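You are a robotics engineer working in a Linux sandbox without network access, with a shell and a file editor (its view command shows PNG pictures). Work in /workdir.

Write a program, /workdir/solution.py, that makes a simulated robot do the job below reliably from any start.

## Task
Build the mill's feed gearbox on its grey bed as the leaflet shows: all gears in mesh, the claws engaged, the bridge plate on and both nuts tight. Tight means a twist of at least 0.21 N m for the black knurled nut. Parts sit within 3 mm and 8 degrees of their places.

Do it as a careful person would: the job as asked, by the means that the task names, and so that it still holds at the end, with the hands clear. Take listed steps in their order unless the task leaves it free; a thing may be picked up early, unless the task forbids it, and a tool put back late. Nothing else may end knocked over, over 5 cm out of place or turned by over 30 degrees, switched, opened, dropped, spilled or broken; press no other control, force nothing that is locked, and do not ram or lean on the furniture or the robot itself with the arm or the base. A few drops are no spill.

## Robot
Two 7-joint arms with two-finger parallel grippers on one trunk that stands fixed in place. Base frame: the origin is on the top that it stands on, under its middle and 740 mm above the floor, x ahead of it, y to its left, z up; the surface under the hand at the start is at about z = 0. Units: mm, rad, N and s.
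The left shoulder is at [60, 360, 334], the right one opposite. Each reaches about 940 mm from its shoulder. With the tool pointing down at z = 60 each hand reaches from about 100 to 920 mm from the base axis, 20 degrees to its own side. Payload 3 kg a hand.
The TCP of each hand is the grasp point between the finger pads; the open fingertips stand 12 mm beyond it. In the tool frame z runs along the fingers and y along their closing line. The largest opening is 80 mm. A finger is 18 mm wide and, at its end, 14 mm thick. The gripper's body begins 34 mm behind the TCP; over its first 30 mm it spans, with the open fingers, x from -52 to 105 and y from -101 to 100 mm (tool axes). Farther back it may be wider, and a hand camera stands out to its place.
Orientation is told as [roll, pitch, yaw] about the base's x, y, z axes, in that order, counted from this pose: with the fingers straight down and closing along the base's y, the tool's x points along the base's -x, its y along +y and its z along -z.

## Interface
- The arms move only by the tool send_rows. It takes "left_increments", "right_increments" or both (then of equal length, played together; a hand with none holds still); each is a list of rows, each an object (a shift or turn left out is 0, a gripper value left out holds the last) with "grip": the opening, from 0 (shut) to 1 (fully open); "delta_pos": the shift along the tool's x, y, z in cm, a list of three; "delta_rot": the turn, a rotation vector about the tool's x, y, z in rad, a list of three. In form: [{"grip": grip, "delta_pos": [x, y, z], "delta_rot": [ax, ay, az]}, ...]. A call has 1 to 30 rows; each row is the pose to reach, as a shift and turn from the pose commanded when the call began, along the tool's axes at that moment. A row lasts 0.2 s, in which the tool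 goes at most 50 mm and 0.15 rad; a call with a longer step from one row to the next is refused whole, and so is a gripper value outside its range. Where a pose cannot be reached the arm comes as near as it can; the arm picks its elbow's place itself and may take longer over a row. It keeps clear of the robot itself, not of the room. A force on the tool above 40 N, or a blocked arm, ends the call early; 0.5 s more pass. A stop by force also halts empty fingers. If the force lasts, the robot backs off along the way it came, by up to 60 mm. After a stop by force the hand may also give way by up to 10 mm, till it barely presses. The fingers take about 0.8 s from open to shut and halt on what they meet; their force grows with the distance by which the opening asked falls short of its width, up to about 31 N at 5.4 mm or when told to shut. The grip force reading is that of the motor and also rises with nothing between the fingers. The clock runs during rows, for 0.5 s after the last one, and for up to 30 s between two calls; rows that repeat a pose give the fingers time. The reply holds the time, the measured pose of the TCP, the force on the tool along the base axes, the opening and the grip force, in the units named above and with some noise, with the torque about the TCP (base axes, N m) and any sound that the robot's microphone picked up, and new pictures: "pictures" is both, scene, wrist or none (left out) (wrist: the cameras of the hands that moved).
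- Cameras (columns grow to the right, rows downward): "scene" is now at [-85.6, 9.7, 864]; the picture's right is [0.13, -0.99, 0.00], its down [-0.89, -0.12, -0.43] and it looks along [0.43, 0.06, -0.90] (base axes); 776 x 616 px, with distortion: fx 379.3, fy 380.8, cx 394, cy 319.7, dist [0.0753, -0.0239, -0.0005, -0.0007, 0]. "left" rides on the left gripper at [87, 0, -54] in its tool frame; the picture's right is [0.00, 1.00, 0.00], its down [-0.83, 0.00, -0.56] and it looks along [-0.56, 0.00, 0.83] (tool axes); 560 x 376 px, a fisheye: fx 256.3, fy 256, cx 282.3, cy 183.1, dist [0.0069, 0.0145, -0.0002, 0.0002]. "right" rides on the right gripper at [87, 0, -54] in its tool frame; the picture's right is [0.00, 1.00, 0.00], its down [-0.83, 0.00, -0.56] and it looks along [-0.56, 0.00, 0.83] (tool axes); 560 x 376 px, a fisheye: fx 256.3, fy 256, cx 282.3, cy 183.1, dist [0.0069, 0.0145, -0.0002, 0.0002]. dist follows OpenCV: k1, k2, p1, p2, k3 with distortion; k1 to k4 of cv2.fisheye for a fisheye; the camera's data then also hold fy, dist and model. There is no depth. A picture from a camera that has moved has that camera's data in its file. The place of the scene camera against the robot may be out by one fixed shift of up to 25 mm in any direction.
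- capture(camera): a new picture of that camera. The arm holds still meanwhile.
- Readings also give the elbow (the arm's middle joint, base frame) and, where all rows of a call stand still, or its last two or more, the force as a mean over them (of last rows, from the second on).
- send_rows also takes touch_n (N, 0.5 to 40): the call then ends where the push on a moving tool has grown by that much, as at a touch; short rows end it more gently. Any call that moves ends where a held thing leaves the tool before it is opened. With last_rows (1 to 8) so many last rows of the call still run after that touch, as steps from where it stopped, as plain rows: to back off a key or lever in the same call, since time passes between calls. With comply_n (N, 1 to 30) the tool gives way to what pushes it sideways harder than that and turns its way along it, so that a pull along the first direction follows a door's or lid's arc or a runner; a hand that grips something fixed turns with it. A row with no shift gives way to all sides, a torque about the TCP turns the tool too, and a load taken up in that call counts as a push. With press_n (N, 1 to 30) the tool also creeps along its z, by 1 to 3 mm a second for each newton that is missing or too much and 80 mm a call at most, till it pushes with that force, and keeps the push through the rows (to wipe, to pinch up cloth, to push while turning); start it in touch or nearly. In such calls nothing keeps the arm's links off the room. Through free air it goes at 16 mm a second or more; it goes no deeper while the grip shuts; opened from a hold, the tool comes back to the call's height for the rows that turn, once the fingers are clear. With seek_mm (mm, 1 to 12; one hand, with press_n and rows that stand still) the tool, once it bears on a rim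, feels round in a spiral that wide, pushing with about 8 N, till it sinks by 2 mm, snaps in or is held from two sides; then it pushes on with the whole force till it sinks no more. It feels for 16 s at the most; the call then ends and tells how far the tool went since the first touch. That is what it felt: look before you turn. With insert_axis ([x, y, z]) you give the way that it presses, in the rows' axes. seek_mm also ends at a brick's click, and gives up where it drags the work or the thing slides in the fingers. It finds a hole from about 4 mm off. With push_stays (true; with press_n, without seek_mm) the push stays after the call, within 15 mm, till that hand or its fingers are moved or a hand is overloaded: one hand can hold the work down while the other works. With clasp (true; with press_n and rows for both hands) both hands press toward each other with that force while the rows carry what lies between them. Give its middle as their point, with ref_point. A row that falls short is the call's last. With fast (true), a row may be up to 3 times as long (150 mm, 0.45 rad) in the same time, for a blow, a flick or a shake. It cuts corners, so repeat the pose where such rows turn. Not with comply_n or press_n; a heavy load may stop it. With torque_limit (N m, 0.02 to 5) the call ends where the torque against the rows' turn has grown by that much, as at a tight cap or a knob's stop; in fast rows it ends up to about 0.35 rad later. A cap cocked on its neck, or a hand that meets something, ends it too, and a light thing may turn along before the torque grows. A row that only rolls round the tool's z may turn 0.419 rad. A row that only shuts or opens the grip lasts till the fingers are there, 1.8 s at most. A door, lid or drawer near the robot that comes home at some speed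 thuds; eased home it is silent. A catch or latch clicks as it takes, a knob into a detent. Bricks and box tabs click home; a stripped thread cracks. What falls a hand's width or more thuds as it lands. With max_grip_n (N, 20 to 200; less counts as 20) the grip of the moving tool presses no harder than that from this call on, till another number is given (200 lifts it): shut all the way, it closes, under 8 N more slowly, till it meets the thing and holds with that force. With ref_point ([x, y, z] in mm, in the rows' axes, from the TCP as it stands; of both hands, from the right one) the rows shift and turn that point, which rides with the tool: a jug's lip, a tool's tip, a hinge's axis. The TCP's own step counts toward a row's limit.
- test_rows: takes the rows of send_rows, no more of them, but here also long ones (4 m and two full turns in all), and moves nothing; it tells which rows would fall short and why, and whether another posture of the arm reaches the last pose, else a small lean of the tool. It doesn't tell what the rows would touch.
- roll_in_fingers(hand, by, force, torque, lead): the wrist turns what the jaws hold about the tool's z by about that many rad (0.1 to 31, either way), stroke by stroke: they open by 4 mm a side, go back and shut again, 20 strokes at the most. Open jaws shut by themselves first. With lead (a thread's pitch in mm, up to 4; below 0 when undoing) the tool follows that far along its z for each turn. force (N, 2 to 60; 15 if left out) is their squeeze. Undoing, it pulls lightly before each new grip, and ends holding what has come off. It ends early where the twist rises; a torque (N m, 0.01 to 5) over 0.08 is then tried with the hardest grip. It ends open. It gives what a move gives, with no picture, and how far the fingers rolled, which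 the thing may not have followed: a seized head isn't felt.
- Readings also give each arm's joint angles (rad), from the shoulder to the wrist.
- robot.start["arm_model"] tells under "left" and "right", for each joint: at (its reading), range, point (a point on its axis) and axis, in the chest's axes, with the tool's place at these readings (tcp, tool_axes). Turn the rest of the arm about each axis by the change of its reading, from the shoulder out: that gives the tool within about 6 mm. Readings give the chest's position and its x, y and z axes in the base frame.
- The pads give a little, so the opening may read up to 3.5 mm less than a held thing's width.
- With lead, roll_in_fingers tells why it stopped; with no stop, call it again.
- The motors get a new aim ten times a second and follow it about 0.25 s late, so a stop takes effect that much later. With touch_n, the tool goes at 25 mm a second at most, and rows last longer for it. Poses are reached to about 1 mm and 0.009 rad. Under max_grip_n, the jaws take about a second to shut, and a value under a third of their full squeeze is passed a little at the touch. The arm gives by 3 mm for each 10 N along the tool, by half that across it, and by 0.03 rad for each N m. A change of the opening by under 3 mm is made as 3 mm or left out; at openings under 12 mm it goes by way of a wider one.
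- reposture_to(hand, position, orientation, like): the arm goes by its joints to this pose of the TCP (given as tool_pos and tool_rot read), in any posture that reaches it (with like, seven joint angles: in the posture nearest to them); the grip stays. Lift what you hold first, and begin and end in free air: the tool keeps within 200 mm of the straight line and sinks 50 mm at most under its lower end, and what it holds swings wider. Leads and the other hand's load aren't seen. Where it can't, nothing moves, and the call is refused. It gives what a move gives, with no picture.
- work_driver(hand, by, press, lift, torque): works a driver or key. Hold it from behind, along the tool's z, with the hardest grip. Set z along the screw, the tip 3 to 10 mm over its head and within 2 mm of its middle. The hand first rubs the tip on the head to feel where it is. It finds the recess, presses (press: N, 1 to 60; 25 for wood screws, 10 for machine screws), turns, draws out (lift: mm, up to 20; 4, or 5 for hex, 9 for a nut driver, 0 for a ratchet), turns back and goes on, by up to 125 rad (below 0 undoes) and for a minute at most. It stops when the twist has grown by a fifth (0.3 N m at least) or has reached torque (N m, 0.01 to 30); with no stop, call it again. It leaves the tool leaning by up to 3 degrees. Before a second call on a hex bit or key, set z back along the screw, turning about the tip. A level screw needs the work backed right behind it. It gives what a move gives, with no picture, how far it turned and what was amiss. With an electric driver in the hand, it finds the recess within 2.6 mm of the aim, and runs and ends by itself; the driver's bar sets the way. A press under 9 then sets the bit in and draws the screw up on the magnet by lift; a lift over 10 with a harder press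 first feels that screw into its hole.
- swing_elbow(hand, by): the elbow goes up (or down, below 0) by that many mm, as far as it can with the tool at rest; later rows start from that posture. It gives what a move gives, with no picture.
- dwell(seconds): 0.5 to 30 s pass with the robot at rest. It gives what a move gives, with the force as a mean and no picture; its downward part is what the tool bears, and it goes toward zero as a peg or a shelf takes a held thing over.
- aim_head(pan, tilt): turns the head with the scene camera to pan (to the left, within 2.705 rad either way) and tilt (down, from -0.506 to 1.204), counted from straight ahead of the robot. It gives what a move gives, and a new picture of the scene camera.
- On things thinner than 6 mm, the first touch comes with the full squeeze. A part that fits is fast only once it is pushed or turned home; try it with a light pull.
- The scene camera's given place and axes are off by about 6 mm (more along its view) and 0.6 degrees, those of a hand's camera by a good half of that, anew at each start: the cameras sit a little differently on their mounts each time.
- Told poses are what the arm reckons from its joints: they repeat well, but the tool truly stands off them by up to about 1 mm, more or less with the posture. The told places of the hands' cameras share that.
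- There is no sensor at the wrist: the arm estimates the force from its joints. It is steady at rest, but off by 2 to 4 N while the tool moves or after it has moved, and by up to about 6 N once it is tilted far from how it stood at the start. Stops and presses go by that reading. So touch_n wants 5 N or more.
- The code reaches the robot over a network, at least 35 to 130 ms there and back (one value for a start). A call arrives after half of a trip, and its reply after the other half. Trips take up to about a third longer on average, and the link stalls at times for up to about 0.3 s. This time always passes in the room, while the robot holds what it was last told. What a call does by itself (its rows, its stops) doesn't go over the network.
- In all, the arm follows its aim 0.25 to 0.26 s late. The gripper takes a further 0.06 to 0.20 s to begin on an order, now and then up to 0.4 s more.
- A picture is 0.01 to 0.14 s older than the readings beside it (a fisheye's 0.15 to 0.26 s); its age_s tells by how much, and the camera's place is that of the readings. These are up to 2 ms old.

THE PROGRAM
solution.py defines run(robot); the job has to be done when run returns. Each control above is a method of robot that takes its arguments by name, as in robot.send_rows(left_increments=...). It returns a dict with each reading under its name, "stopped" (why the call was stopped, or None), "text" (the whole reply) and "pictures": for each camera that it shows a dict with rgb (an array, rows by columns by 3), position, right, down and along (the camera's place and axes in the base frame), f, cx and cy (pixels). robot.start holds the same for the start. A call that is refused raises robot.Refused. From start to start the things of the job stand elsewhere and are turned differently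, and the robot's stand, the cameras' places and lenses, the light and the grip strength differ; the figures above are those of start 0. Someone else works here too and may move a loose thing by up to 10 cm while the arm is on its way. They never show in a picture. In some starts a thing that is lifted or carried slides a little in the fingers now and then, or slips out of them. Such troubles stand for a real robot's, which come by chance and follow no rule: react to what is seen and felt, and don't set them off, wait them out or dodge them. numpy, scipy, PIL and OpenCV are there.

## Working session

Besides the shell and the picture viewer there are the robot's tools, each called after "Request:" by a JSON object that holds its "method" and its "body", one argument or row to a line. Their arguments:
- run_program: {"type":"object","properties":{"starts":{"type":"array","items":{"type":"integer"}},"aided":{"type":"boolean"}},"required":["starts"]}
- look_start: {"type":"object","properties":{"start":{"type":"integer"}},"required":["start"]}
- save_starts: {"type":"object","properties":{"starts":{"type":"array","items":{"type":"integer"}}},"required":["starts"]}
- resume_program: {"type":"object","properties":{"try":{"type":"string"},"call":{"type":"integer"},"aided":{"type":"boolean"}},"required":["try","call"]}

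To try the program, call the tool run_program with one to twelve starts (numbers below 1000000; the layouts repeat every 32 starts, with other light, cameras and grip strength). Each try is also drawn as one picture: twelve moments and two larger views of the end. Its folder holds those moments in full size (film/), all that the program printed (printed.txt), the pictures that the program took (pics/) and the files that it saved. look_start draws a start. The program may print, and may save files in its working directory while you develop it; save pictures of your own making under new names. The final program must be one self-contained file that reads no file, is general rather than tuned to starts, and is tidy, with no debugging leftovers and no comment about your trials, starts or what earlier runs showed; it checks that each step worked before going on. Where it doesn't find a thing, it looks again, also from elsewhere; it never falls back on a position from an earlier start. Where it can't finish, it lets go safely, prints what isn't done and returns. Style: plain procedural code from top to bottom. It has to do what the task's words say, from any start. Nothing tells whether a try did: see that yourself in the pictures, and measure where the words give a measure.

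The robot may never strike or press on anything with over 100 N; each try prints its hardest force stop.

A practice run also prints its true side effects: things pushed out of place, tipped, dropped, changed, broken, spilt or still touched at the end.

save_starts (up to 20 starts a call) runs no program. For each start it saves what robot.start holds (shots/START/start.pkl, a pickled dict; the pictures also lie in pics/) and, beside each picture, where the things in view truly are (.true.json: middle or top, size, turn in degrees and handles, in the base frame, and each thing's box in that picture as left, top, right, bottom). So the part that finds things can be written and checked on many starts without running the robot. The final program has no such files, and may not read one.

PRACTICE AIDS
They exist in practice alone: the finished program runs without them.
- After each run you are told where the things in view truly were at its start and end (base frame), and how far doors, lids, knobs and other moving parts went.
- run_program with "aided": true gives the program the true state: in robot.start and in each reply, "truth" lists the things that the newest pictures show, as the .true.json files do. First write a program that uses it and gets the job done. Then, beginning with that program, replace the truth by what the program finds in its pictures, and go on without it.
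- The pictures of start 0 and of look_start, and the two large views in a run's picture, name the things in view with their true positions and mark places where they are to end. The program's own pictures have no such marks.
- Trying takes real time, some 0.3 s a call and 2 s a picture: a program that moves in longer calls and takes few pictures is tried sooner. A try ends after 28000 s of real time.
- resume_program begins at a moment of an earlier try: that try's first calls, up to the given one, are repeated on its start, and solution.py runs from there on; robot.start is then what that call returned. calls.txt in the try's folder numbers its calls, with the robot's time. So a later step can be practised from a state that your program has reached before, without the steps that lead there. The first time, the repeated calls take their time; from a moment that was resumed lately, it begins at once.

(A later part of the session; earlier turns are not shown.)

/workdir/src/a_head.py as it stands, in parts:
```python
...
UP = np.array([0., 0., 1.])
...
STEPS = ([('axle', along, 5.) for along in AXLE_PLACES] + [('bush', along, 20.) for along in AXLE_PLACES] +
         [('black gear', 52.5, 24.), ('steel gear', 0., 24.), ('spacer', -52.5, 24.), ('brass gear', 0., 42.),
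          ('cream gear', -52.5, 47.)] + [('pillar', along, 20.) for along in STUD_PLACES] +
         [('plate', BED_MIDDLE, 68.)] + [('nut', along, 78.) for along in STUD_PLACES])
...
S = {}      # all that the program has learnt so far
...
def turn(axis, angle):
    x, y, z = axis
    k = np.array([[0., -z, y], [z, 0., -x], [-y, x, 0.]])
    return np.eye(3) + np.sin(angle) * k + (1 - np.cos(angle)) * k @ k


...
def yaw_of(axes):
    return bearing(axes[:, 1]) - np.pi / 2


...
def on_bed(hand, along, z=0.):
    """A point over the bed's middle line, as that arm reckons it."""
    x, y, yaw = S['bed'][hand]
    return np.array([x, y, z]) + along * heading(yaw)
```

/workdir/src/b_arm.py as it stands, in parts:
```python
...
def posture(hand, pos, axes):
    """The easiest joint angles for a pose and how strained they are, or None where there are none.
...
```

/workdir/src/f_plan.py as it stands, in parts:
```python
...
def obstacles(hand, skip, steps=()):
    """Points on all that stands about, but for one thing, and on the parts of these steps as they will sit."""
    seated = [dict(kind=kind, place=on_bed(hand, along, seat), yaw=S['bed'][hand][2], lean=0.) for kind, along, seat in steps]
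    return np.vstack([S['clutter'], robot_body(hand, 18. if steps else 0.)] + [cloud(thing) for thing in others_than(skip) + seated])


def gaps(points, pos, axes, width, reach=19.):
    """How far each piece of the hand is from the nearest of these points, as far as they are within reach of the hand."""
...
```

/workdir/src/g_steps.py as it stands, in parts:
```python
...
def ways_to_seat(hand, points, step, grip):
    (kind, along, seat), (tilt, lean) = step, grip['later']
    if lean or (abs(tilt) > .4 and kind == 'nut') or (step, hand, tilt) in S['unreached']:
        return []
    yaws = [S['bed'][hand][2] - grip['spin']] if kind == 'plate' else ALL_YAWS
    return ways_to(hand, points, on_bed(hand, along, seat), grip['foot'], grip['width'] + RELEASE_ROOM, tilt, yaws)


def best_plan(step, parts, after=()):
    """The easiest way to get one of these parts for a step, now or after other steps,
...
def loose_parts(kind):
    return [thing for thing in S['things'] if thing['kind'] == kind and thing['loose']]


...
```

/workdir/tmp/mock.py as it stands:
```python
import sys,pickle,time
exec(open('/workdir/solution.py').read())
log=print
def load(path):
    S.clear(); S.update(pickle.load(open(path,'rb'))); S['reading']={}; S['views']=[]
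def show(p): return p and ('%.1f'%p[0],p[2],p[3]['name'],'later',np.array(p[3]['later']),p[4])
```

```bash
cd /workdir && grep -n -B3 -A3 "STOP" runs/061_start197/log.txt | grep -v "it sank and bears" | cut -c1-260 | head -120; grep -h "last look" runs/061_*/log.txt | cut -c1-250
```

```text
22-('plate', -7.5, 68.0) right (0.0, 0.0, 0.0, 32.0, 0, 0.0, 0.0) [342.   -50.91   0.  ] lean 0.00 cost 17.2 True t 140.0
23-   plate holes [  60.     7.5  -45.   107.5 -107.5] [0.19 0.76 0.  ]
24-   TOUCHED 0.0 [ 0.64 -0.06  8.8 ] True
25:   STOP send_rows stopped in row 7 (right hand): the force on the tool passed its limit at 40 N (the readings are from after the stop); the commanded pose is now the me [array([339.6, -50.8,  22.4]), array([144.8, 852.7, 379.7])]
26-   TOUCHED 0.9 [-1.16  0.04  8.9 ] True
27-   TOUCHED -0.9 [1.04 0.34 8.7 ] True
28-   TOUCHED 1.8 [-2.16 -0.66 18.9 ] True
--
125-      try lean 1.57 yaw 5.50 floor 0 [ 161.8  -211.11   37.  ] filled 0.31 [0.34] [0.04] spread 0.0 => 0.30
126-   grip left width 27.5 [ 0.2  -0.09 -0.4 ]
127-   down [ 0.36 -0.06 31.6 ] stopped in row 5 ( [-0.5, -2.4, -1.2]
130-   down [ 0.1   0.03 24.9 ]  [-1.5, 0.8, 2.5]
131-   felt [ 0.02  0.84 24.7 ] stopped in row 3 ( [-0.6, -0.2, 1.4]
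--
175-      try lean 1.57 yaw 6.54 floor 0 [ 214.   -337.31   22.  ] filled 0.36 [0.68] [0.43] spread 0.0 => 0.74
176-   grip left width 43.3 [ 0.3   0.01 -0.02]
177-   down [-0.01  0.11 47.1 ] stopped in row 4 ( [-1.9, 0.0, 0.3]
178:   STOP send_rows stopped in row 9 (left hand): the force on the tool passed its limit at 61 N (the readings are from after the stop); the commanded pose is now the mea [array([ 145.2, -853.1,  379.8]), array([270. , -40.7,  74.4])]
179:   STOP send_rows stopped in row 1 (left hand): the force on the tool passed its limit at 40 N (the readings are from after the stop); the commanded pose is now the mea [array([ 145.1, -853.2,  379.7]), array([269.2, -41.2,  74.2])]
180:   STOP send_rows stopped in row 4 (left hand): the force on the tool passed its limit at 40 N (the readings are from after the stop); the commanded pose is now the mea [array([ 144.8, -853.3,  379.4]), array([267.9, -42.6,  75.4])]
181-   down [-0.36  0.57 53.71] stopped in row 4 ( [-0.3, 0.9, -3.0]
182:   STOP send_rows stopped in row 5 (left hand): the force on the tool passed its limit at 40 N (the readings are from after the stop); the commanded pose is now the mea [array([ 144.7, -853.3,  379.5]), array([267.6, -41.4,  72.9])]
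183-   SEEK [267.09 -40.95  51.21] 924.0 stopped in row 5 (left hand): the force on the tool passed its limit at 40 N (the readings are from after the stop); the commanded pose is now the measured one
184:   STOP send_rows stopped in row 4 (left hand): the force on the tool passed its limit at 40 N (the readings are from after the stop); the commanded pose is now the mea [array([ 144.9, -853.3,  379.6]), array([267.4, -41.3,  71.9])]
185-   down [-0.13  0.37 48.72] stopped in row 5 ( [-1.1, -1.3, -1.7]
186:   STOP send_rows stopped in row 5 (left hand): the force on the tool passed its limit at 40 N (the readings are from after the stop); the commanded pose is now the mea [array([ 144.9, -853.3,  379.6]), array([267.8, -39.9,  68.9])]
187-   SEEK [267.44 -38.86  47.23] 931.2 stopped in row 5 (left hand): the force on the tool passed its limit at 40 N (the readings are from after the stop); the commanded pose is now the measured one
188:   STOP send_rows stopped in row 4 (left hand): the force on the tool passed its limit at 40 N (the readings are from after the stop); the commanded pose is now the mea [array([ 144.7, -853.4,  379.4]), array([267.2, -40.2,  67.6])]
189-   down [-0.24 -0.07 45.15] stopped in row 4 ( [-1.1, -0.7, 8.2]
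190-   felt [ 0.34 -0.37 42.2 ] stopped in row 4 ( [-2.0, -1.5, 1.5]
191-   FELT brass gear tilt 0.0 0.2 likely 3.1
   last look [(array([266.39, 156.65,  78.  ]), 0.6926104426383972), (array([266.89, 157.55,  78.  ]), 0.7853196859359741), (array([266.69, 156.65,  78.  ]), 0.8256727457046509)]
   last look [(array([266.57, -56.9 ,  78.  ]), 0.4256291687488556), (array([266.97, -57.  ,  78.  ]), 0.8481685519218445), (array([266.37, -57.4 ,  78.  ]), 0.6719169020652771)]
   last look [(array([267.31,  57.54,  78.  ]), 0.7636397480964661), (array([267.51,  58.94,  78.  ]), 0.8400797843933105), (array([267.01,  57.24,  78.  ]), 0.8853451013565063)]
   last look [(array([ 267.91, -156.86,   78.  ]), 0.40894368290901184), (array([ 267.01, -154.86,   78.  ]), 0.9021666049957275), (array([ 267.81, -157.66,   78.  ]), 0.8449428081512451)]
   last look [(array([ 267.71, -107.42,   78.  ]), 0.7089246511459351), (array([ 267.01, -107.42,   78.  ]), 0.7630396485328674), (array([ 266.11, -106.42,   78.  ]), 0.8357059955596924)]
   last look [(array([267.4 , 105.58,  78.  ]), 0.24702827632427216), (array([267.5 , 107.48,  78.  ]), 0.8859158754348755), (array([267.5 , 107.68,  78.  ]), 0.7172795534133911)]
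   last look [(array([ 267.52, -157.32,   78.  ]), 0.33126750588417053), (array([ 266.82, -157.12,   78.  ]), 0.8978652954101562), (array([ 268.02, -157.32,   78.  ]), 0.8385615348815918)]
   last look [(array([267.28,  56.78,  78.  ]), 0.7437570095062256), (array([266.98,  57.58,  78.  ]), 0.7905623912811279), (array([266.68,  57.28,  78.  ]), 0.8587351441383362)]
   last look [(array([ 267.87, -157.31,   78.  ]), 0.3319028913974762), (array([ 269.67, -155.31,   78.  ]), 0.9072272777557373), (array([ 268.47, -158.01,   78.  ]), 0.8197799921035767)]
   last look [(array([266.98,  57.39,  78.  ]), 0.7245041131973267), (array([269.18,  58.29,  78.  ]), 0.8234240412712097), (array([267.48,  57.59,  78.  ]), 0.867366373538971)]
   last look [(array([268.12, -57.02,  78.  ]), 0.19884806871414185), (array([268.22, -55.02,  78.  ]), 0.8799439072608948), (array([268.42, -56.92,  78.  ]), 0.6718324422836304)]
   last look [(array([268.11, 157.3 ,  78.  ]), 0.7707406878471375), (array([269.01, 158.4 ,  78.  ]), 0.8225371837615967), (array([267.61, 157.3 ,  78.  ]), 0.8787717819213867)]
   last look [(array([217.12, 107.29,  78.  ]), 0.7490946650505066), (array([216.62, 108.09,  78.  ]), 0.7624355554580688), (array([217.42, 107.89,  78.  ]), 0.8275070786476135)]
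   last look [(array([ 216.21, -107.79,   78.  ]), 0.31052258610725403), (array([ 216.21, -106.99,   78.  ]), 0.8812779188156128), (array([ 217.61, -108.59,   78.  ]), 0.80832439661026)]
   last look [(array([267.06,  57.79,  78.  ]), 0.7129784822463989), (array([267.36,  57.79,  78.  ]), 0.8005228638648987), (array([267.36,  57.59,  78.  ]), 0.8192724585533142)]
   last look [(array([ 266.88, -156.81,   78.  ]), 0.2995098829269409), (array([ 267.08, -155.81,   78.  ]), 0.8698691129684448), (array([ 268.28, -157.71,   78.  ]), 0.7984479069709778)]
   last look [(array([266.95, 157.67,  78.  ]), 0.7254172563552856), (array([267.05, 157.87,  78.  ]), 0.7623253464698792), (array([266.95, 157.97,  78.  ]), 0.8423957228660583)]
   last look [(array([266.97, -56.68,  78.  ]), 0.4271208643913269), (array([267.67, -56.58,  78.  ]), 0.8793071508407593), (array([267.07, -56.58,  78.  ]), 0.7226802706718445)]
   last look [(array([ 267.07, -155.89,   78.  ]), 0.3552338480949402), (array([ 266.77, -157.09,   78.  ]), 0.899436354637146), (array([ 267.07, -157.69,   78.  ]), 0.8596109747886658)]
   last look [(array([266.75,  57.31,  78.  ]), 0.7759823799133301), (array([266.25,  57.11,  78.  ]), 0.8372697830200195), (array([266.95,  56.91,  78.  ]), 0.8925981521606445)]
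   last look [(array([267.62, -56.53,  78.  ]), 0.6808831691741943), (array([267.42, -57.03,  78.  ]), 0.8010532259941101), (array([266.62, -56.93,  78.  ]), 0.8110902309417725)]
   last look [(array([266.99, 155.57,  78.  ]), 0.33684128522872925), (array([267.19, 157.37,  78.  ]), 0.9142622351646423), (array([267.79, 157.97,  78.  ]), 0.8052908182144165)]
```

```bash
cd /workdir && awk '/SAVE step15/{f=1} f' runs/061_start195/log.txt | grep -v "refused\|way not clear\|try lean" | sed 's/; the commanded pose.*\[array/ [array/; s/(the readings are from after the stop)//' | cut -c1-200 | sed -n '4,75p'
```

```text
('nut', -115.0, 78.0) left (-0.35, 0.0, 0.0, 79.0, 7, 0.0, 22.0) [ 344.  -432.6    0. ] lean 0.00 cost 54.5 True t 1293.3
('nut', -115.0, 78.0) right (-0.35, 0.0, 0.0, 43.0, -4, 0.0, 0.0) [ 344.  -432.6    0. ] lean 0.00 cost 69.5 True t 1340.8
   fit nut [ 343.8 -431.3    0. ] moved [-0.2  1.3  0. ] 0.00 score 0.77 truth 0.7
   grip right width 28.7 [0.43 0.58 0.44]
   down [ 0.28  0.52 85.48] stopped in row 6 ( [0.8, 2.3, 0.7]
   STOP send_rows stopped in row 10 (right hand): the force on the tool passed its limit at 48 N  [array([ 278. , -158.2,  101.5]), array([145.1, 852.7, 380.3])]
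   stroke 1.02 [ 278.  -158.2  101.5] stopped in row 10 (right hand): the forc [0.7, 0.2, 0.1] [-0.07, 0.06, 0.06] 32.1
   pull True [0.1 0.  0. ] [0.2, -0.9, -0.2]
   STOP send_rows stopped in row 11 (right hand): the force on the tool passed its limit at 46 N  [array([ 276. , -158.2,   99.8]), array([145.2, 852.7, 380.2])]
   stroke 1.07 [ 276.  -158.2   99.8] stopped in row 11 (right hand): the forc [-4.9, 1.8, -0.3] [-0.01, 0.06, -0.1] 31.7
   STOP send_rows stopped in row 12 (right hand): the force on the tool passed its limit at 45 N  [array([ 275.7, -159.5,   99.4]), array([145. , 852.9, 380.1])]
   stroke 1.20 [ 275.7 -159.5   99.4] stopped in row 12 (right hand): the forc [-1.1, -0.5, 0.7] [0.09, 0.07, 0.07] 31.6
   STOP send_rows stopped in row 10 (right hand): the force on the tool passed its limit at 44 N  [array([ 278.6, -157.8,   99.6]), array([144.9, 853. , 380.2])]
   stroke 1.00 [ 278.6 -157.8   99.6] stopped in row 10 (right hand): the forc [-0.7, 0.5, 0.8] [0.03, -0.18, 0.16] 31.9
   STOP send_rows stopped in row 10 (right hand): the force on the tool passed its limit at 43 N  [array([ 276.8, -157.4,   99.1]), array([144.9, 853. , 380.2])]
   stroke 0.96 [ 276.8 -157.4   99.1] stopped in row 10 (right hand): the forc [-0.8, 0.6, -0.2] [-0.13, -0.14, 0.14] 32.0
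   STOP send_rows stopped in row 11 (right hand): the force on the tool passed its limit at 45 N  [array([ 276.2, -158.6,   98.8]), array([144.9, 853. , 380.2])]
   stroke 1.09 [ 276.2 -158.6   98.8] stopped in row 11 (right hand): the forc [-1.4, 0.5, -0.9] [-0.11, -0.05, 0.07] 32.5
   STOP send_rows stopped in row 9 (right hand): the force on the tool passed its limit at 43 N  [array([ 277.1, -156.8,   98.1]), array([144.7, 853.1, 380.1])]
   stroke 0.91 [ 277.1 -156.8   98.1] stopped in row 9 (right hand): the force [-0.5, -1.6, -0.3] [0.02, -0.06, 0.07] 32.1
   STOP send_rows stopped in row 11 (right hand): the force on the tool passed its limit at 44 N  [array([ 276.2, -158.3,   97.6]), array([144.7, 853.1, 380.1])]
   stroke 1.06 [ 276.2 -158.3   97.6] stopped in row 11 (right hand): the forc [0.2, -0.9, -0.2] [0.01, 0.0, 0.1] 32.1
   STOP send_rows stopped in row 11 (right hand): the force on the tool passed its limit at 47 N  [array([ 276.3, -158.4,   96.9]), array([144.6, 853.2, 380. ])]
   stroke 1.06 [ 276.3 -158.4   96.9] stopped in row 11 (right hand): the forc [-3.8, 0.2, -0.6] [-0.01, 0.15, 0.11] 31.7
   STOP send_rows stopped in row 11 (right hand): the force on the tool passed its limit at 49 N  [array([ 277.4, -158.6,   96.9]), array([144.6, 853.3, 380. ])]
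   stroke 1.08 [ 277.4 -158.6   96.9] stopped in row 11 (right hand): the forc [-1.9, -2.0, 0.9] [-0.04, -0.02, 0.11] 32.4
   STOP send_rows stopped in row 10 (right hand): the force on the tool passed its limit at 46 N  [array([ 277.5, -158.1,   96.4]), array([144.3, 853.2, 379.9])]
   stroke 1.01 [ 277.5 -158.1   96.4] stopped in row 10 (right hand): the forc [-1.2, -0.3, 0.1] [-0.07, 0.03, 0.2] 32.1
   STOP send_rows stopped in row 10 (right hand): the force on the tool passed its limit at 47 N  [array([ 277.9, -157.8,   95.8]), array([144.2, 853.3, 379.9])]
   stroke 0.99 [ 277.9 -157.8   95.8] stopped in row 10 (right hand): the forc [0.2, 0.3, 0.6] [0.0, 0.01, 0.11] 31.4
   STOP send_rows stopped in row 9 (right hand): the force on the tool passed its limit at 43 N  [array([ 277.7, -156.9,   95.5]), array([144.2, 853.3, 379.8])]
   stroke 0.91 [ 277.7 -156.9   95.5] stopped in row 9 (right hand): the force [-1.1, -0.5, -0.6] [-0.09, -0.05, 0.03] 31.7
   STOP send_rows stopped in row 11 (right hand): the force on the tool passed its limit at 47 N  [array([ 276.3, -158.3,   94.6]), array([144.1, 853.4, 379.8])]
   stroke 1.06 [ 276.3 -158.3   94.6] stopped in row 11 (right hand): the forc [-0.7, -0.6, 0.3] [-0.07, 0.22, 0.1] 32.3
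   STOP send_rows stopped in row 1 (right hand): the force on the tool passed its limit at 60 N  [array([ 277.1, -153.2,   94.3]), array([144. , 853.4, 379.8])]
   STOP send_rows stopped in row 2 (right hand): the force on the tool passed its limit at 49 N  [array([ 277.5, -154.7,   94.3]), array([143.8, 853.6, 379.8])]
   STOP send_rows stopped in row 1 (right hand): the force on the tool passed its limit at 48 N  [array([ 276.3, -156.9,   94.1]), array([143.7, 853.7, 379.4])]
   STOP send_rows stopped in row 2 (right hand): the force on the tool passed its limit at 44 N  [array([ 276.3, -158.2,   94.1]), array([143.6, 853.8, 379.4])]
   STOP send_rows stopped in row 1 (right hand): the force on the tool passed its limit at 44 N  [array([ 275.3, -159.3,   94. ]), array([143.3, 854. , 379.4])]
   STOP send_rows stopped in row 1 (right hand): the force on the tool passed its limit at 46 N  [array([ 274.9, -159.9,   93.9]), array([143.3, 854. , 379.4])]
   STOP send_rows stopped in row 1 (right hand): the force on the tool passed its limit at 48 N  [array([ 274.5, -160.4,   93.8]), array([143.4, 854. , 379.4])]
   STOP send_rows stopped in row 1 (right hand): the force on the tool passed its limit at 46 N  [array([ 273. , -160.3,   93.6]), array([143.3, 854.1, 379.4])]
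   STOP send_rows stopped in row 1 (right hand): the force on the tool passed its limit at 46 N  [array([ 272.5, -160.8,   93.7]), array([143.4, 854. , 379.4])]
   STOP send_rows stopped in row 1 (right hand): the force on the tool passed its limit at 43 N  [array([ 270.7, -160.5,   93.4]), array([143.3, 854.1, 379.4])]
   STOP send_rows stopped in row 1 (right hand): the force on the tool passed its limit at 45 N  [array([ 270.3, -160.7,   93.3]), array([143.3, 854. , 379.4])]
   STOP send_rows stopped in row 1 (right hand): the force on the tool passed its limit at 43 N  [array([ 268.9, -159.6,   92.9]), array([143.5, 853.9, 379.3])]
   STOP send_rows stopped in row 1 (right hand): the force on the tool passed its limit at 52 N  [array([ 267.6, -158.6,   93.4]), array([143.7, 853.7, 379.4])]
   STOP send_rows stopped in row 1 (right hand): the force on the tool passed its limit at 55 N  [array([ 267.3, -158.5,   93.5]), array([143.2, 854.2, 379.5])]
   STOP send_rows stopped in row 1 (right hand): the force on the tool passed its limit at 51 N  [array([ 267.1, -157.5,   93.5]), array([143.1, 854.4, 379.5])]
   tighten 1 [28.7, 28.7, 28.7, 28.7, 28.7, 28.7, 28.7, 28.7, 28.7, 28.7, 28.7, 28.7, 28.7, 28.7, 28.7, 28.7, 28.7, 28.7, 28.7, 28.7, 28.8, 29.0, 28.8, 28.9, 28.9, 29.2, 28.9]
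DROPPED nut [ 277.66 -145.24   78.8 ] 1535.8 None
   ON PIN nut [ 266.92 -157.72   81.6 ] 0.85 0.72 [([267.0, -158.0, 91.0], [82.0, 99.0], 0, -7.0)]
('nut', -115.0, 78.0) left (0.0, 0.0, 0.0, 43.0, 0, 0.0, 0.0) [ 266.92 -157.72   85.  ] lean 0.00 cost 3.2 True t 1548.0
   grip left width 29.2 [-0.12 -0.08  0.5 ]
   STOP send_rows stopped in row 2 (left hand): the held thing left the tool [array([ 145.2, -852.1,  379.9]), array([ 266.6, -157.9,  164. ])]
DROPPED nut [ 266.68 -157.84  146.5 ] 1574.3 stopped in row 2 (left hand): the held thing left the tool; the commanded pose is now the measured one
   ON PIN nut [ 266.95 -157.6    81.7 ] 0.82 0.53 [([267.0, -157.0, 91.0], [82.0, 99.0], 0, -16.0)]
('nut', -115.0, 78.0) left (0.0, 0.0, 0.0, 43.0, 0, 0.0, 0.0) [ 266.95 -157.6    85.  ] lean 0.00 cost 3.2 True t 1581.6
   grip left width 28.6 [-0.15 -0.    0.1 ]
   STOP send_rows stopped in row 2 (left hand): the force on the tool passed its limit at 40 N  [array([ 145.2, -852.1,  379.9]), array([ 267.1, -157.1,  103.7])]
   STOP send_rows stopped in row 2 (left hand): the force on the tool passed its limit at 40 N  [array([ 145.2, -852.1,  379.9]), array([ 267.4, -156.7,  105.9])]
   STOP send_rows stopped in row 2 (left hand): the force on the tool passed its limit at 40 N  [array([ 145.1, -852.2,  380. ]), array([ 267.7, -155.7,  108.4])]
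   STOP reposture_to stopped (left hand): the held thing left the tool [array([ 145.2, -852.2,  380.1]), array([ 270.8, -157.3,  128.5])]
DROPPED nut [ 270.85 -157.22  111.4 ] 1598.9 stopped (left hand): the held thing left the tool; the commanded pose is now the measured one
   ON PIN nut [ 266.95 -157.6    81.9 ] 0.77 0.52 [([267.0, -157.0, 91.0], [82.0, 99.0], 0, -15.0)]
('nut', -115.0, 78.0) left (0.0, 0.0, 0.0, 43.0, 0, 0.0, 0.0) [ 266.95 -157.6    85.  ] lean 0.00 cost 3.2 True t 1606.9
   grip left width 28.6 [-0.05 -0.   -0.4 ]
   STOP send_rows stopped in row 2 (left hand): the force on the tool passed its limit at 44 N  [array([ 145.2, -852.2,  380. ]), array([ 268.1, -156. ,  111.2])]
DROPPED nut [ 268.13 -155.95   94.6 ] 1621.3 stopped in row 2 (left hand): the force on the tool passed its limit at 44 N ; the commanded pose is now the measured one
   ON PIN nut [ 266.95 -157.6    81.9 ] 0.79 0.53 [([267.0, -157.0, 91.0], [82.0, 99.0], 0, -15.0)]
('nut', -115.0, 78.0) left (0.0, 0.0, 0.0, 43.0, 0, 0.0, 0.0) [ 266.95 -157.6    85.  ] lean 0.00 cost 3.2 True t 1629.7
   grip left width 28.6 [-0.15 -0.2   0.  ]
```

```bash
cd /workdir && sed -n '20,34p;168,192p' runs/061_start197/log.txt | sed 's/; the commanded pose.*\[array/ [array/; s/(the readings are from after the stop)//' | cut -c1-220; grep -n -B6 -A6 STOP runs/061_start193/log.txt | sed 's/; the commanded pose.*\[array/ [array/; s/(the readings are from after the stop)//' | cut -c1-200
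```

```text
SAVE survey t 140.0
later plate [342.   -50.91   0.  ] None
('plate', -7.5, 68.0) right (0.0, 0.0, 0.0, 32.0, 0, 0.0, 0.0) [342.   -50.91   0.  ] lean 0.00 cost 17.2 True t 140.0
   plate holes [  60.     7.5  -45.   107.5 -107.5] [0.19 0.76 0.  ]
   TOUCHED 0.0 [ 0.64 -0.06  8.8 ] True
   STOP send_rows stopped in row 7 (right hand): the force on the tool passed its limit at 40 N  [array([339.6, -50.8,  22.4]), array([144.8, 852.7, 379.7])]
   TOUCHED 0.9 [-1.16  0.04  8.9 ] True
   TOUCHED -0.9 [1.04 0.34 8.7 ] True
   TOUCHED 1.8 [-2.16 -0.66 18.9 ] True
   TOUCHED -1.8 [1.74 0.64 8.8 ] True
   PICK FAILED [ 1.74 -0.36 12.6 ] None 31.7
later plate [340.76 -50.84   0.  ] None
('plate', -7.5, 68.0) left (0.0, 3.141592653589793, 0.0, 32.0, 0, 0.0, 0.0) [340.76 -50.84   0.  ] lean 0.00 cost 24.4 True t 193.9
   way not clear [144.83 852.77 380.26] [340.79 -50.83 194.74] [45. 45. 45. 45. 45. 45. 45. 45. 45. 45. 45. 45. 34. 45. 45. 45. 45. 45. 45. 45. 45. 45. 45. 45. 45.]
   way not clear [131.01 774.86 281.06] [340.79 -50.83 194.74] [45. 45. 45. 45. 45. 45. 45. 45. 45. 45. 45. 45. 42. 37. 45. 45. 45. 45. 45. 45. 45. 45. 45. 45. 45.]
   way not clear [145.43 852.66 380.28] [ 354.43 -340.99  194.79] [ 45.  45.  45.  45.  45.  45.  45.  45.  45.  45.  16. -13. -35. -50. -58. -61. -56. -42. -28.  -5.   1.  25.  45.  45.  45.]
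   way not clear [130.94 774.51 280.41] [ 354.43 -340.99  194.79] [ 45.  45.  45.  45.  45.  45.  45.  45.  45.  20.  -3.   5. -10. -23. -30. -35. -34. -23. -18. -14.   4.  26.  45.  45.  45.]
   way not clear [130.96 774.75 280.28] [ 354.43 -340.99  194.79] [ 45.  45.  45.  45.  45.  45.  45.  45.  45.  20.  -3.   5. -10. -23. -30. -36. -35. -23. -18. -14.   4.  26.  45.  45.  45.]
   fit brass gear [ 197.7  -340.21    0.  ] moved [1.7 0.7 0. ] 0.00 score 0.84 truth 1.7
      try lean 0.00 yaw 0.00 floor 0 [ 197.7  -340.21   12.  ] filled 0.58 [0.84] [0.58] spread 0.0 => 1.17
      try lean 1.57 yaw 3.40 floor 0 [ 210.1  -336.51   22.  ] filled 0.39 [0.66] [0.33] spread 0.0 => 0.67
      try lean 3.14 yaw 0.00 floor 0 [ 201.7  -335.51   12.  ] filled 0.53 [0.74] [0.44] spread 0.0 => 0.85
      try lean 1.57 yaw 6.54 floor 0 [ 214.   -337.31   22.  ] filled 0.36 [0.68] [0.43] spread 0.0 => 0.74
   grip left width 43.3 [ 0.3   0.01 -0.02]
   down [-0.01  0.11 47.1 ] stopped in row 4 ( [-1.9, 0.0, 0.3]
   STOP send_rows stopped in row 9 (left hand): the force on the tool passed its limit at 61 N  [array([ 145.2, -853.1,  379.8]), array([270. , -40.7,  74.4])]
   STOP send_rows stopped in row 1 (left hand): the force on the tool passed its limit at 40 N  [array([ 145.1, -853.2,  379.7]), array([269.2, -41.2,  74.2])]
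   STOP send_rows stopped in row 4 (left hand): the force on the tool passed its limit at 40 N  [array([ 144.8, -853.3,  379.4]), array([267.9, -42.6,  75.4])]
   down [-0.36  0.57 53.71] stopped in row 4 ( [-0.3, 0.9, -3.0]
   STOP send_rows stopped in row 5 (left hand): the force on the tool passed its limit at 40 N  [array([ 144.7, -853.3,  379.5]), array([267.6, -41.4,  72.9])]
   SEEK [267.09 -40.95  51.21] 924.0 stopped in row 5 (left hand): the force on the tool passed its limit at 40 N ; the commanded pose is now the measured one
   STOP send_rows stopped in row 4 (left hand): the force on the tool passed its limit at 40 N  [array([ 144.9, -853.3,  379.6]), array([267.4, -41.3,  71.9])]
   down [-0.13  0.37 48.72] stopped in row 5 ( [-1.1, -1.3, -1.7]
   STOP send_rows stopped in row 5 (left hand): the force on the tool passed its limit at 40 N  [array([ 144.9, -853.3,  379.6]), array([267.8, -39.9,  68.9])]
   SEEK [267.44 -38.86  47.23] 931.2 stopped in row 5 (left hand): the force on the tool passed its limit at 40 N ; the commanded pose is now the measured one
   STOP send_rows stopped in row 4 (left hand): the force on the tool passed its limit at 40 N  [array([ 144.7, -853.4,  379.4]), array([267.2, -40.2,  67.6])]
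   down [-0.24 -0.07 45.15] stopped in row 4 ( [-1.1, -0.7, 8.2]
   felt [ 0.34 -0.37 42.2 ] stopped in row 4 ( [-2.0, -1.5, 1.5]
   FELT brass gear tilt 0.0 0.2 likely 3.1
SAVE step10 t 958.5
25-   felt [-0.81 -0.16  5.3 ] stopped in row 4 ( [1.3, 0.3, 0.2]
26-   FELT axle tilt 0.0 0.3 likely 0.1
27-SAVE step1 t 186.3
28-('axle', 0.0, 5.0) right (0.0, 0.0, 0.0, 24.0, 0, 0.0, 0.0) [168.   203.24   6.  ] lean 0.00 cost 1.4 True t 186.3
29-   fit axle [167.7  204.34   6.  ] moved [-0.3  1.1  0. ] 0.00 score 0.76 truth 0.5
30-   grip right width 9.2 [-0.3  -0.04 -0.4 ]
31:   STOP send_rows stopped in row 3 (right hand): the held thing left the tool [array([168.3, 203.9, 164.6]), array([144.6, 852.8, 379.9])]
32-DROPPED axle [168.17 203.94 102.  ] 202.8 stopped in row 3 (right hand): the held thing left the tool; the commanded pose is now the measured one
33-      try lean 0.00 yaw 0.00 floor 0 [129.47 247.34  38.  ] filled 0.08 [0.06 0.16] [-0.17 -0.1 ] spread 1.4 => -0.07
34-      try lean 1.57 yaw 4.45 floor 0 [125.77 168.94   5.  ] filled 0.05 [0.46 0.42] [0.12 0.11] spread 3.9 => 0.05
35-      try lean 0.00 yaw 0.00 floor 20 [142.17 236.94  58.  ] filled 0.11 [0.24 0.23] [-0.04 -0.05] spread 10.5 => -0.09
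36-      try lean 1.57 yaw 4.19 floor 20 [148.77 166.84  25.  ] filled 0.02 [0.45 0.42] [0.11 0.11] spread 4.8 => 0.01
37-      try lean 0.00 yaw 0.00 floor 0 [109.67 151.54  38.  ] filled 0.09 [0.47 0.11] [ 0.12 -0.13] spread 6.1 => -0.01
--
121-      try lean 0.00 yaw 0.00 floor 0 [ 402.9  -373.06   11.5 ] filled 0.71 [0.6] [0.34] spread 0.0 => 1.05
122-      try lean 1.57 yaw 1.57 floor 0 [ 393.   -376.76   37.  ] filled 0.38 [0.35] [0.04] spread 0.0 => 0.37
123-      try lean 3.14 yaw 0.00 floor 0 [ 399.3  -377.36   11.5 ] filled 0.66 [0.54] [0.19] spread 0.0 => 0.74
124-      try lean 1.57 yaw 7.07 floor 0 [ 395.8  -380.66   37.  ] filled 0.53 [0.27] [-0.02] spread 0.0 => 0.45
125-   grip right width 27.1 [0.1  0.56 0.3 ]
126-   down [ 0.34 -0.21 32.9 ] stopped in row 4 ( [-1.1, 0.2, -1.1]
127:   STOP send_rows stopped in row 5 (right hand): it sank and bears again, or is held from two sides [array([267.2, -44.4,  49.2]), array([144.7, 852.8, 379.9])]
128-   SEEK [266.95 -44.74  24.2 ] 664.0 stopped in row 5 (right hand): it sank and bears again, or is held from two sides; the commanded pose is now the measured one
129-   down [-0.1   0.17 23.9 ] stopped in row 2 ( [-0.5, 0.7, -1.3]
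130-   felt [ 0.33  0.91 24.4 ] stopped in row 3 ( [-0.9, 1.0, 2.7]
131-   FELT steel gear tilt 0.0 0.4 likely -0.1
132-SAVE step8 t 686.1
133-('spacer', -52.5, 24.0) left (0.0, 0.0, 0.0, 38.0, 0, 0.0, 0.0) [ 220.   -226.76    0.  ] lean 0.00 cost 7.6 True t 686.1
--
158-      try lean 0.00 yaw 0.00 floor 0 [ 471.8  -262.46    9.5 ] filled 0.80 [0.64] [0.38] spread 0.0 => 1.18
159-      try lean 1.57 yaw 4.45 floor 0 [ 463.5  -269.06   34.5 ] filled 0.29 [0.3] [0.] spread 0.0 => 0.24
160-      try lean 3.14 yaw 0.00 floor 0 [ 471.6  -262.36    9.5 ] filled 0.76 [0.55] [0.2] spread 0.0 => 0.85
161-      try lean 1.57 yaw 7.07 floor 0 [ 459.   -269.66   34.5 ] filled 0.49 [0.29] [-0.] spread 0.0 => 0.43
162-   grip right width 26.2 [-0.8  -0.14  0.  ]
163-   down [ 0.32  0.27 55.3 ] stopped in row 4 ( [0.6, 0.2, 1.6]
164:   STOP send_rows stopped in row 5 (right hand): it sank and bears again, or is held from two sides [array([265.1, -97.7,  72.3]), array([144.8, 852.9, 380.3])]
165-   SEEK [265.27 -97.21  47.29] 837.8 stopped in row 5 (right hand): it sank and bears again, or is held from two sides; the commanded pose is now the measured one
166-   down [ 0.34  0.36 47.19]  [0.4, 0.0, 5.1]
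167-   felt [ 0.22 -0.48 47.  ] stopped in row 4 ( [0.0, 0.7, 0.9]
168-   FELT cream gear tilt 0.0 0.0 likely 0.2
169-SAVE step11 t 858.0
170-('pillar', 100.0, 20.0) right (0.0, 0.0, 0.0, 34.0, 0, 0.0, 0.0) [434.   -50.76   0.  ] lean 0.00 cost 2.4 True t 858.0
--
179-('pillar', -115.0, 20.0) right (0.0, 0.0, 0.0, 34.0, 0, 0.0, 0.0) [252.   153.24   0.  ] lean 0.00 cost 9.9 True t 909.6
180-   fit pillar [252.7  153.24   0.  ] moved [0.7 0.  0. ] 0.00 score 0.80 truth 0.8
181-      try lean 0.00 yaw 0.00 floor 0 [252.7  153.24  24.  ] filled 0.72 [0.8] [0.52] spread 0.0 => 1.24
182-      try lean 1.57 yaw 2.36 floor 0 [244.5  160.14  10.  ] filled 0.51 [0.41] [0.12] spread 0.0 => 0.57
183-   grip right width 20.0 [-0.1  -0.24  0.4 ]
184-   down [-0.33 -0.1  19.8 ] stopped in row 11  [0.3, -1.0, 0.5]
185:   STOP send_rows stopped in row 3 (right hand): the force on the tool passed its limit at 40 N  [array([ 266.8, -157.1,   80. ]), array([145. , 852.7, 380. ])]
186-   felt [-0.45  0.31 20.  ] stopped in row 3 ( [0.6, 0.4, 1.5]
187-   FELT pillar tilt 0.0 0.0 likely -0.2
188-SAVE step13 t 965.2
189-('plate', -7.5, 68.0) right (0.0, 0.0, 0.0, 44.0, -40, 0.0, 0.0) [ 354.   -166.76    0.  ] lean 0.00 cost 6.2 True t 965.2
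190-   plate holes [  60.     7.5  -45.   107.5 -107.5] [0.2  0.06 0.  ]
191-   grip right width 29.9 [ 0.   -0.11  0.4 ]
--
196-      try lean 0.00 yaw 0.00 floor 0 [453.4  154.34   8.5 ] filled 0.79 [0.8] [0.41] spread 0.0 => 1.21
197-      try lean 1.57 yaw 2.36 floor 0 [451.7  156.34  14.6 ] filled 0.78 [0.45] [0.13] spread 0.0 => 0.86
198-      try lean 3.14 yaw 0.00 floor 0 [453.7  154.64   8.5 ] filled 0.77 [0.42] [0.16] spread 0.0 => 0.82
199-      try lean 1.57 yaw 5.24 floor 0 [448.4  159.14  14.6 ] filled 0.78 [0.45] [0.19] spread 0.0 => 0.92
200-   grip left width 28.8 [ 0.1   0.16 -0.3 ]
201-   down [-0.35  0.31 87.9 ] stopped in row 4 ( [0.6, 0.1, 0.6]
202:   STOP send_rows stopped in row 5 (left hand): it sank and bears again, or is held from two sides [array([ 144.6, -852.5,  379.5]), array([267. ,  57.9, 104.7])]
203-   SEEK [267.12  57.77  88.  ] 1033.0 stopped in row 5 (left hand): it sank and bears again, or is held from two sides; the commanded pose is now the measured one
204-   stroke 2.99 [267.6  57.5 104.1]  [3.8, -1.0, 0.1] [-0.12, 0.05, 0.2] 40.7
205-   pull True [0. 0. 0.] [0.4, -0.6, 0.4]
206-   stroke 3.01 [267.3  57.2 100.7]  [0.0, 0.9, 0.8] [-0.03, -0.03, 0.18] 24.6
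207-   stroke 3.01 [267.6  57.2 100.1]  [0.2, 0.2, 0.4] [0.08, -0.06, 0.06] 24.0
208-   stroke 3.01 [267.1  57.1  99.8]  [-0.4, 0.0, 0.9] [-0.25, 0.0, 0.25] 23.9
```

```bash
cd /workdir && grep -n "^('brass" runs/061_start197/log.txt; cat > tmp/b1.py <<'E'
exec(open('/workdir/tmp/mock.py').read())
load('/workdir/runs/061_start197/step9.state')
step=STEPS[9]; th=loose_parts('brass gear')[0]
cost,thing,hand,grip,direct=best_plan(step,[th]); print(hand,grip)
pts=obstacles(hand,th)
ways=ways_to_seat(hand,pts,step,grip)
for w in ways[:4]: print(w[0],w[1],yaw_of(w[2]))
S['held']=dict(grip,thing=th,hand=hand)
goal=on_bed(hand,0,42)
for a in np.arange(-1.2,1.21,.1):
    ax=turn(UP,a)@ways[0][2]; pos=goal-ax@grip['foot']
    print('%.2f'%a,bool(posture(hand,pos,ax)),gaps(pts,pos,ax,53).round(1),gaps(pts,pos+8*UP,ax,44).min().round(1))
E
python3 tmp/b1.py; sed -n '/^9[12][0-9]/p' runs/061_start197/calls.txt | head -0; awk '$2>905 && $2<935' runs/061_start197/calls.txt
```

```text
144:('brass gear', 0.0, 42.0) left (-0.35, 0.0, 0.0, 38.0, 11, 0.0, 0.0) [ 196.   -340.91    0.  ] lean 0.00 cost 8.2 True t 856.3
151:('brass gear', 0.0, 42.0) left (-0.35, 0.0, 0.0, 58.0, 7, 0.0, 0.0) [ 196.   -340.91    0.  ] lean 0.00 cost 26.1 True t 862.1
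158:('brass gear', 0.0, 42.0) left (-0.45, 0.0, 0.0, 58.0, 9, 0.0, 0.0) [ 196.   -340.91    0.  ] lean 0.00 cost 42.9 True t 862.1
left {'width': 24.0, 'tilt': -0.35, 'foot': array([11.1,  0. , 30.4]), 'later': (-0.35, 0.0), 'spin': 0.0, 'askew': 0.0, 'risk': 0.0, 'span': np.float64(24.0), 'opening': np.float64(38.0), 'slant': 0.0, 'aside': 0.0, 'name': (-0.35, 0.0, 0.0, 38.0, 11, 0.0, 0.0)}
4.324392554017553 [267.71 -42.91  74.36] -0.7853981633974485
4.397575969678295 [267.71 -42.91  74.36] -2.3561944901923453
4.563312787541626 [267.71 -42.91  74.36] -1.0471975511965974
4.723979230962911 [267.71 -42.91  74.36] -2.0943951023931957
-1.20 True [15.6 18.6 11.6 27.7 34.1 17.7 56.3] 14.1
-1.10 True [16.4 18.8 11.8 27.  34.1  9.2 55.1] 9.2
-1.00 True [16.5 18.8 11.5 26.5 34.1 -0.4 54.2] 3.8
-0.90 True [15.6 18.7 11.4 26.2 34.  -4.4 53.6] 3.2
-0.80 True [16.  18.6 11.5 26.  34.  -3.9 53.4] 2.9
-0.70 True [15.7 18.6 11.5 26.  34.  -4.5 53.5] 3.0
-0.60 True [16.2 18.7 11.6 26.3 34.  -2.9 54. ] 3.5
-0.50 True [16.7 18.8 11.5 26.7 34.   6.1 54.8] 6.1
-0.40 True [15.8 18.7 11.5 27.2 33.9 15.4 55.9] 14.2
-0.30 True [15.9 18.6 11.6 27.9 33.9 17.9 57.3] 14.1
-0.20 True [15.8 18.6 11.6 28.8 33.8 18.8 59.1] 14.1
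-0.10 True [16.  18.7 11.9 29.9 33.8 19.9 61.1] 14.2
0.00 True [16.3 16.5 13.1 28.  33.8 21.1 63.4] 13.5
0.10 True [12.5 12.6 14.4 24.  33.8 22.4 65.9] 11.2
0.20 True [ 8.4 10.2 13.3 29.2 33.8 24.1 68.7] 9.7
0.30 True [ 5.3  6.   7.6 34.3 33.7 25.7 71.6] 8.0
0.40 True [ 3.3  1.6  8.7 36.9 32.6 27.6 74.7] 5.5
0.50 True [ 1.3 -0.5 12.  38.7 31.3 29.2 78. ] 5.5
0.60 True [ 1.8 -0.5 15.3 40.4 31.4 30.8 81.3] 4.5
0.70 True [-0.3  0.2 18.7 42.2 32.5 32.5 84.7] 4.2
0.80 True [-0.   1.5 21.2 43.5 33.7 33.7 87.2] 4.5
0.90 True [-0.2 -0.3 17.3 41.7 32.1 32.1 83.3] 4.6
1.00 True [-0.8 -0.7 13.4 40.  31.2 30.4 79.4] 5.5
1.10 True [-0.2 -0.8  9.6 38.3 31.2 28.8 75.6] 5.8
1.20 True [ 0.9  2.5  7.8 36.6 33.5 27.3 71.9] 5.5
592 905.6 s reposture_to
593 905.7 s test_rows
594 906.7 s send_rows
595 907.7 s send_rows
596 913.5 s send_rows
597 914.3 s send_rows
598 915.8 s send_rows
599 916.6 s send_rows
600 919.0 s send_rows
601 920.3 s send_rows
602 921.1 s send_rows
603 922.4 s send_rows
604 924.0 s send_rows
605 925.4 s send_rows
606 926.7 s send_rows
607 927.5 s send_rows
608 929.1 s send_rows
609 931.2 s send_rows
610 932.6 s send_rows
611 933.9 s send_rows
```

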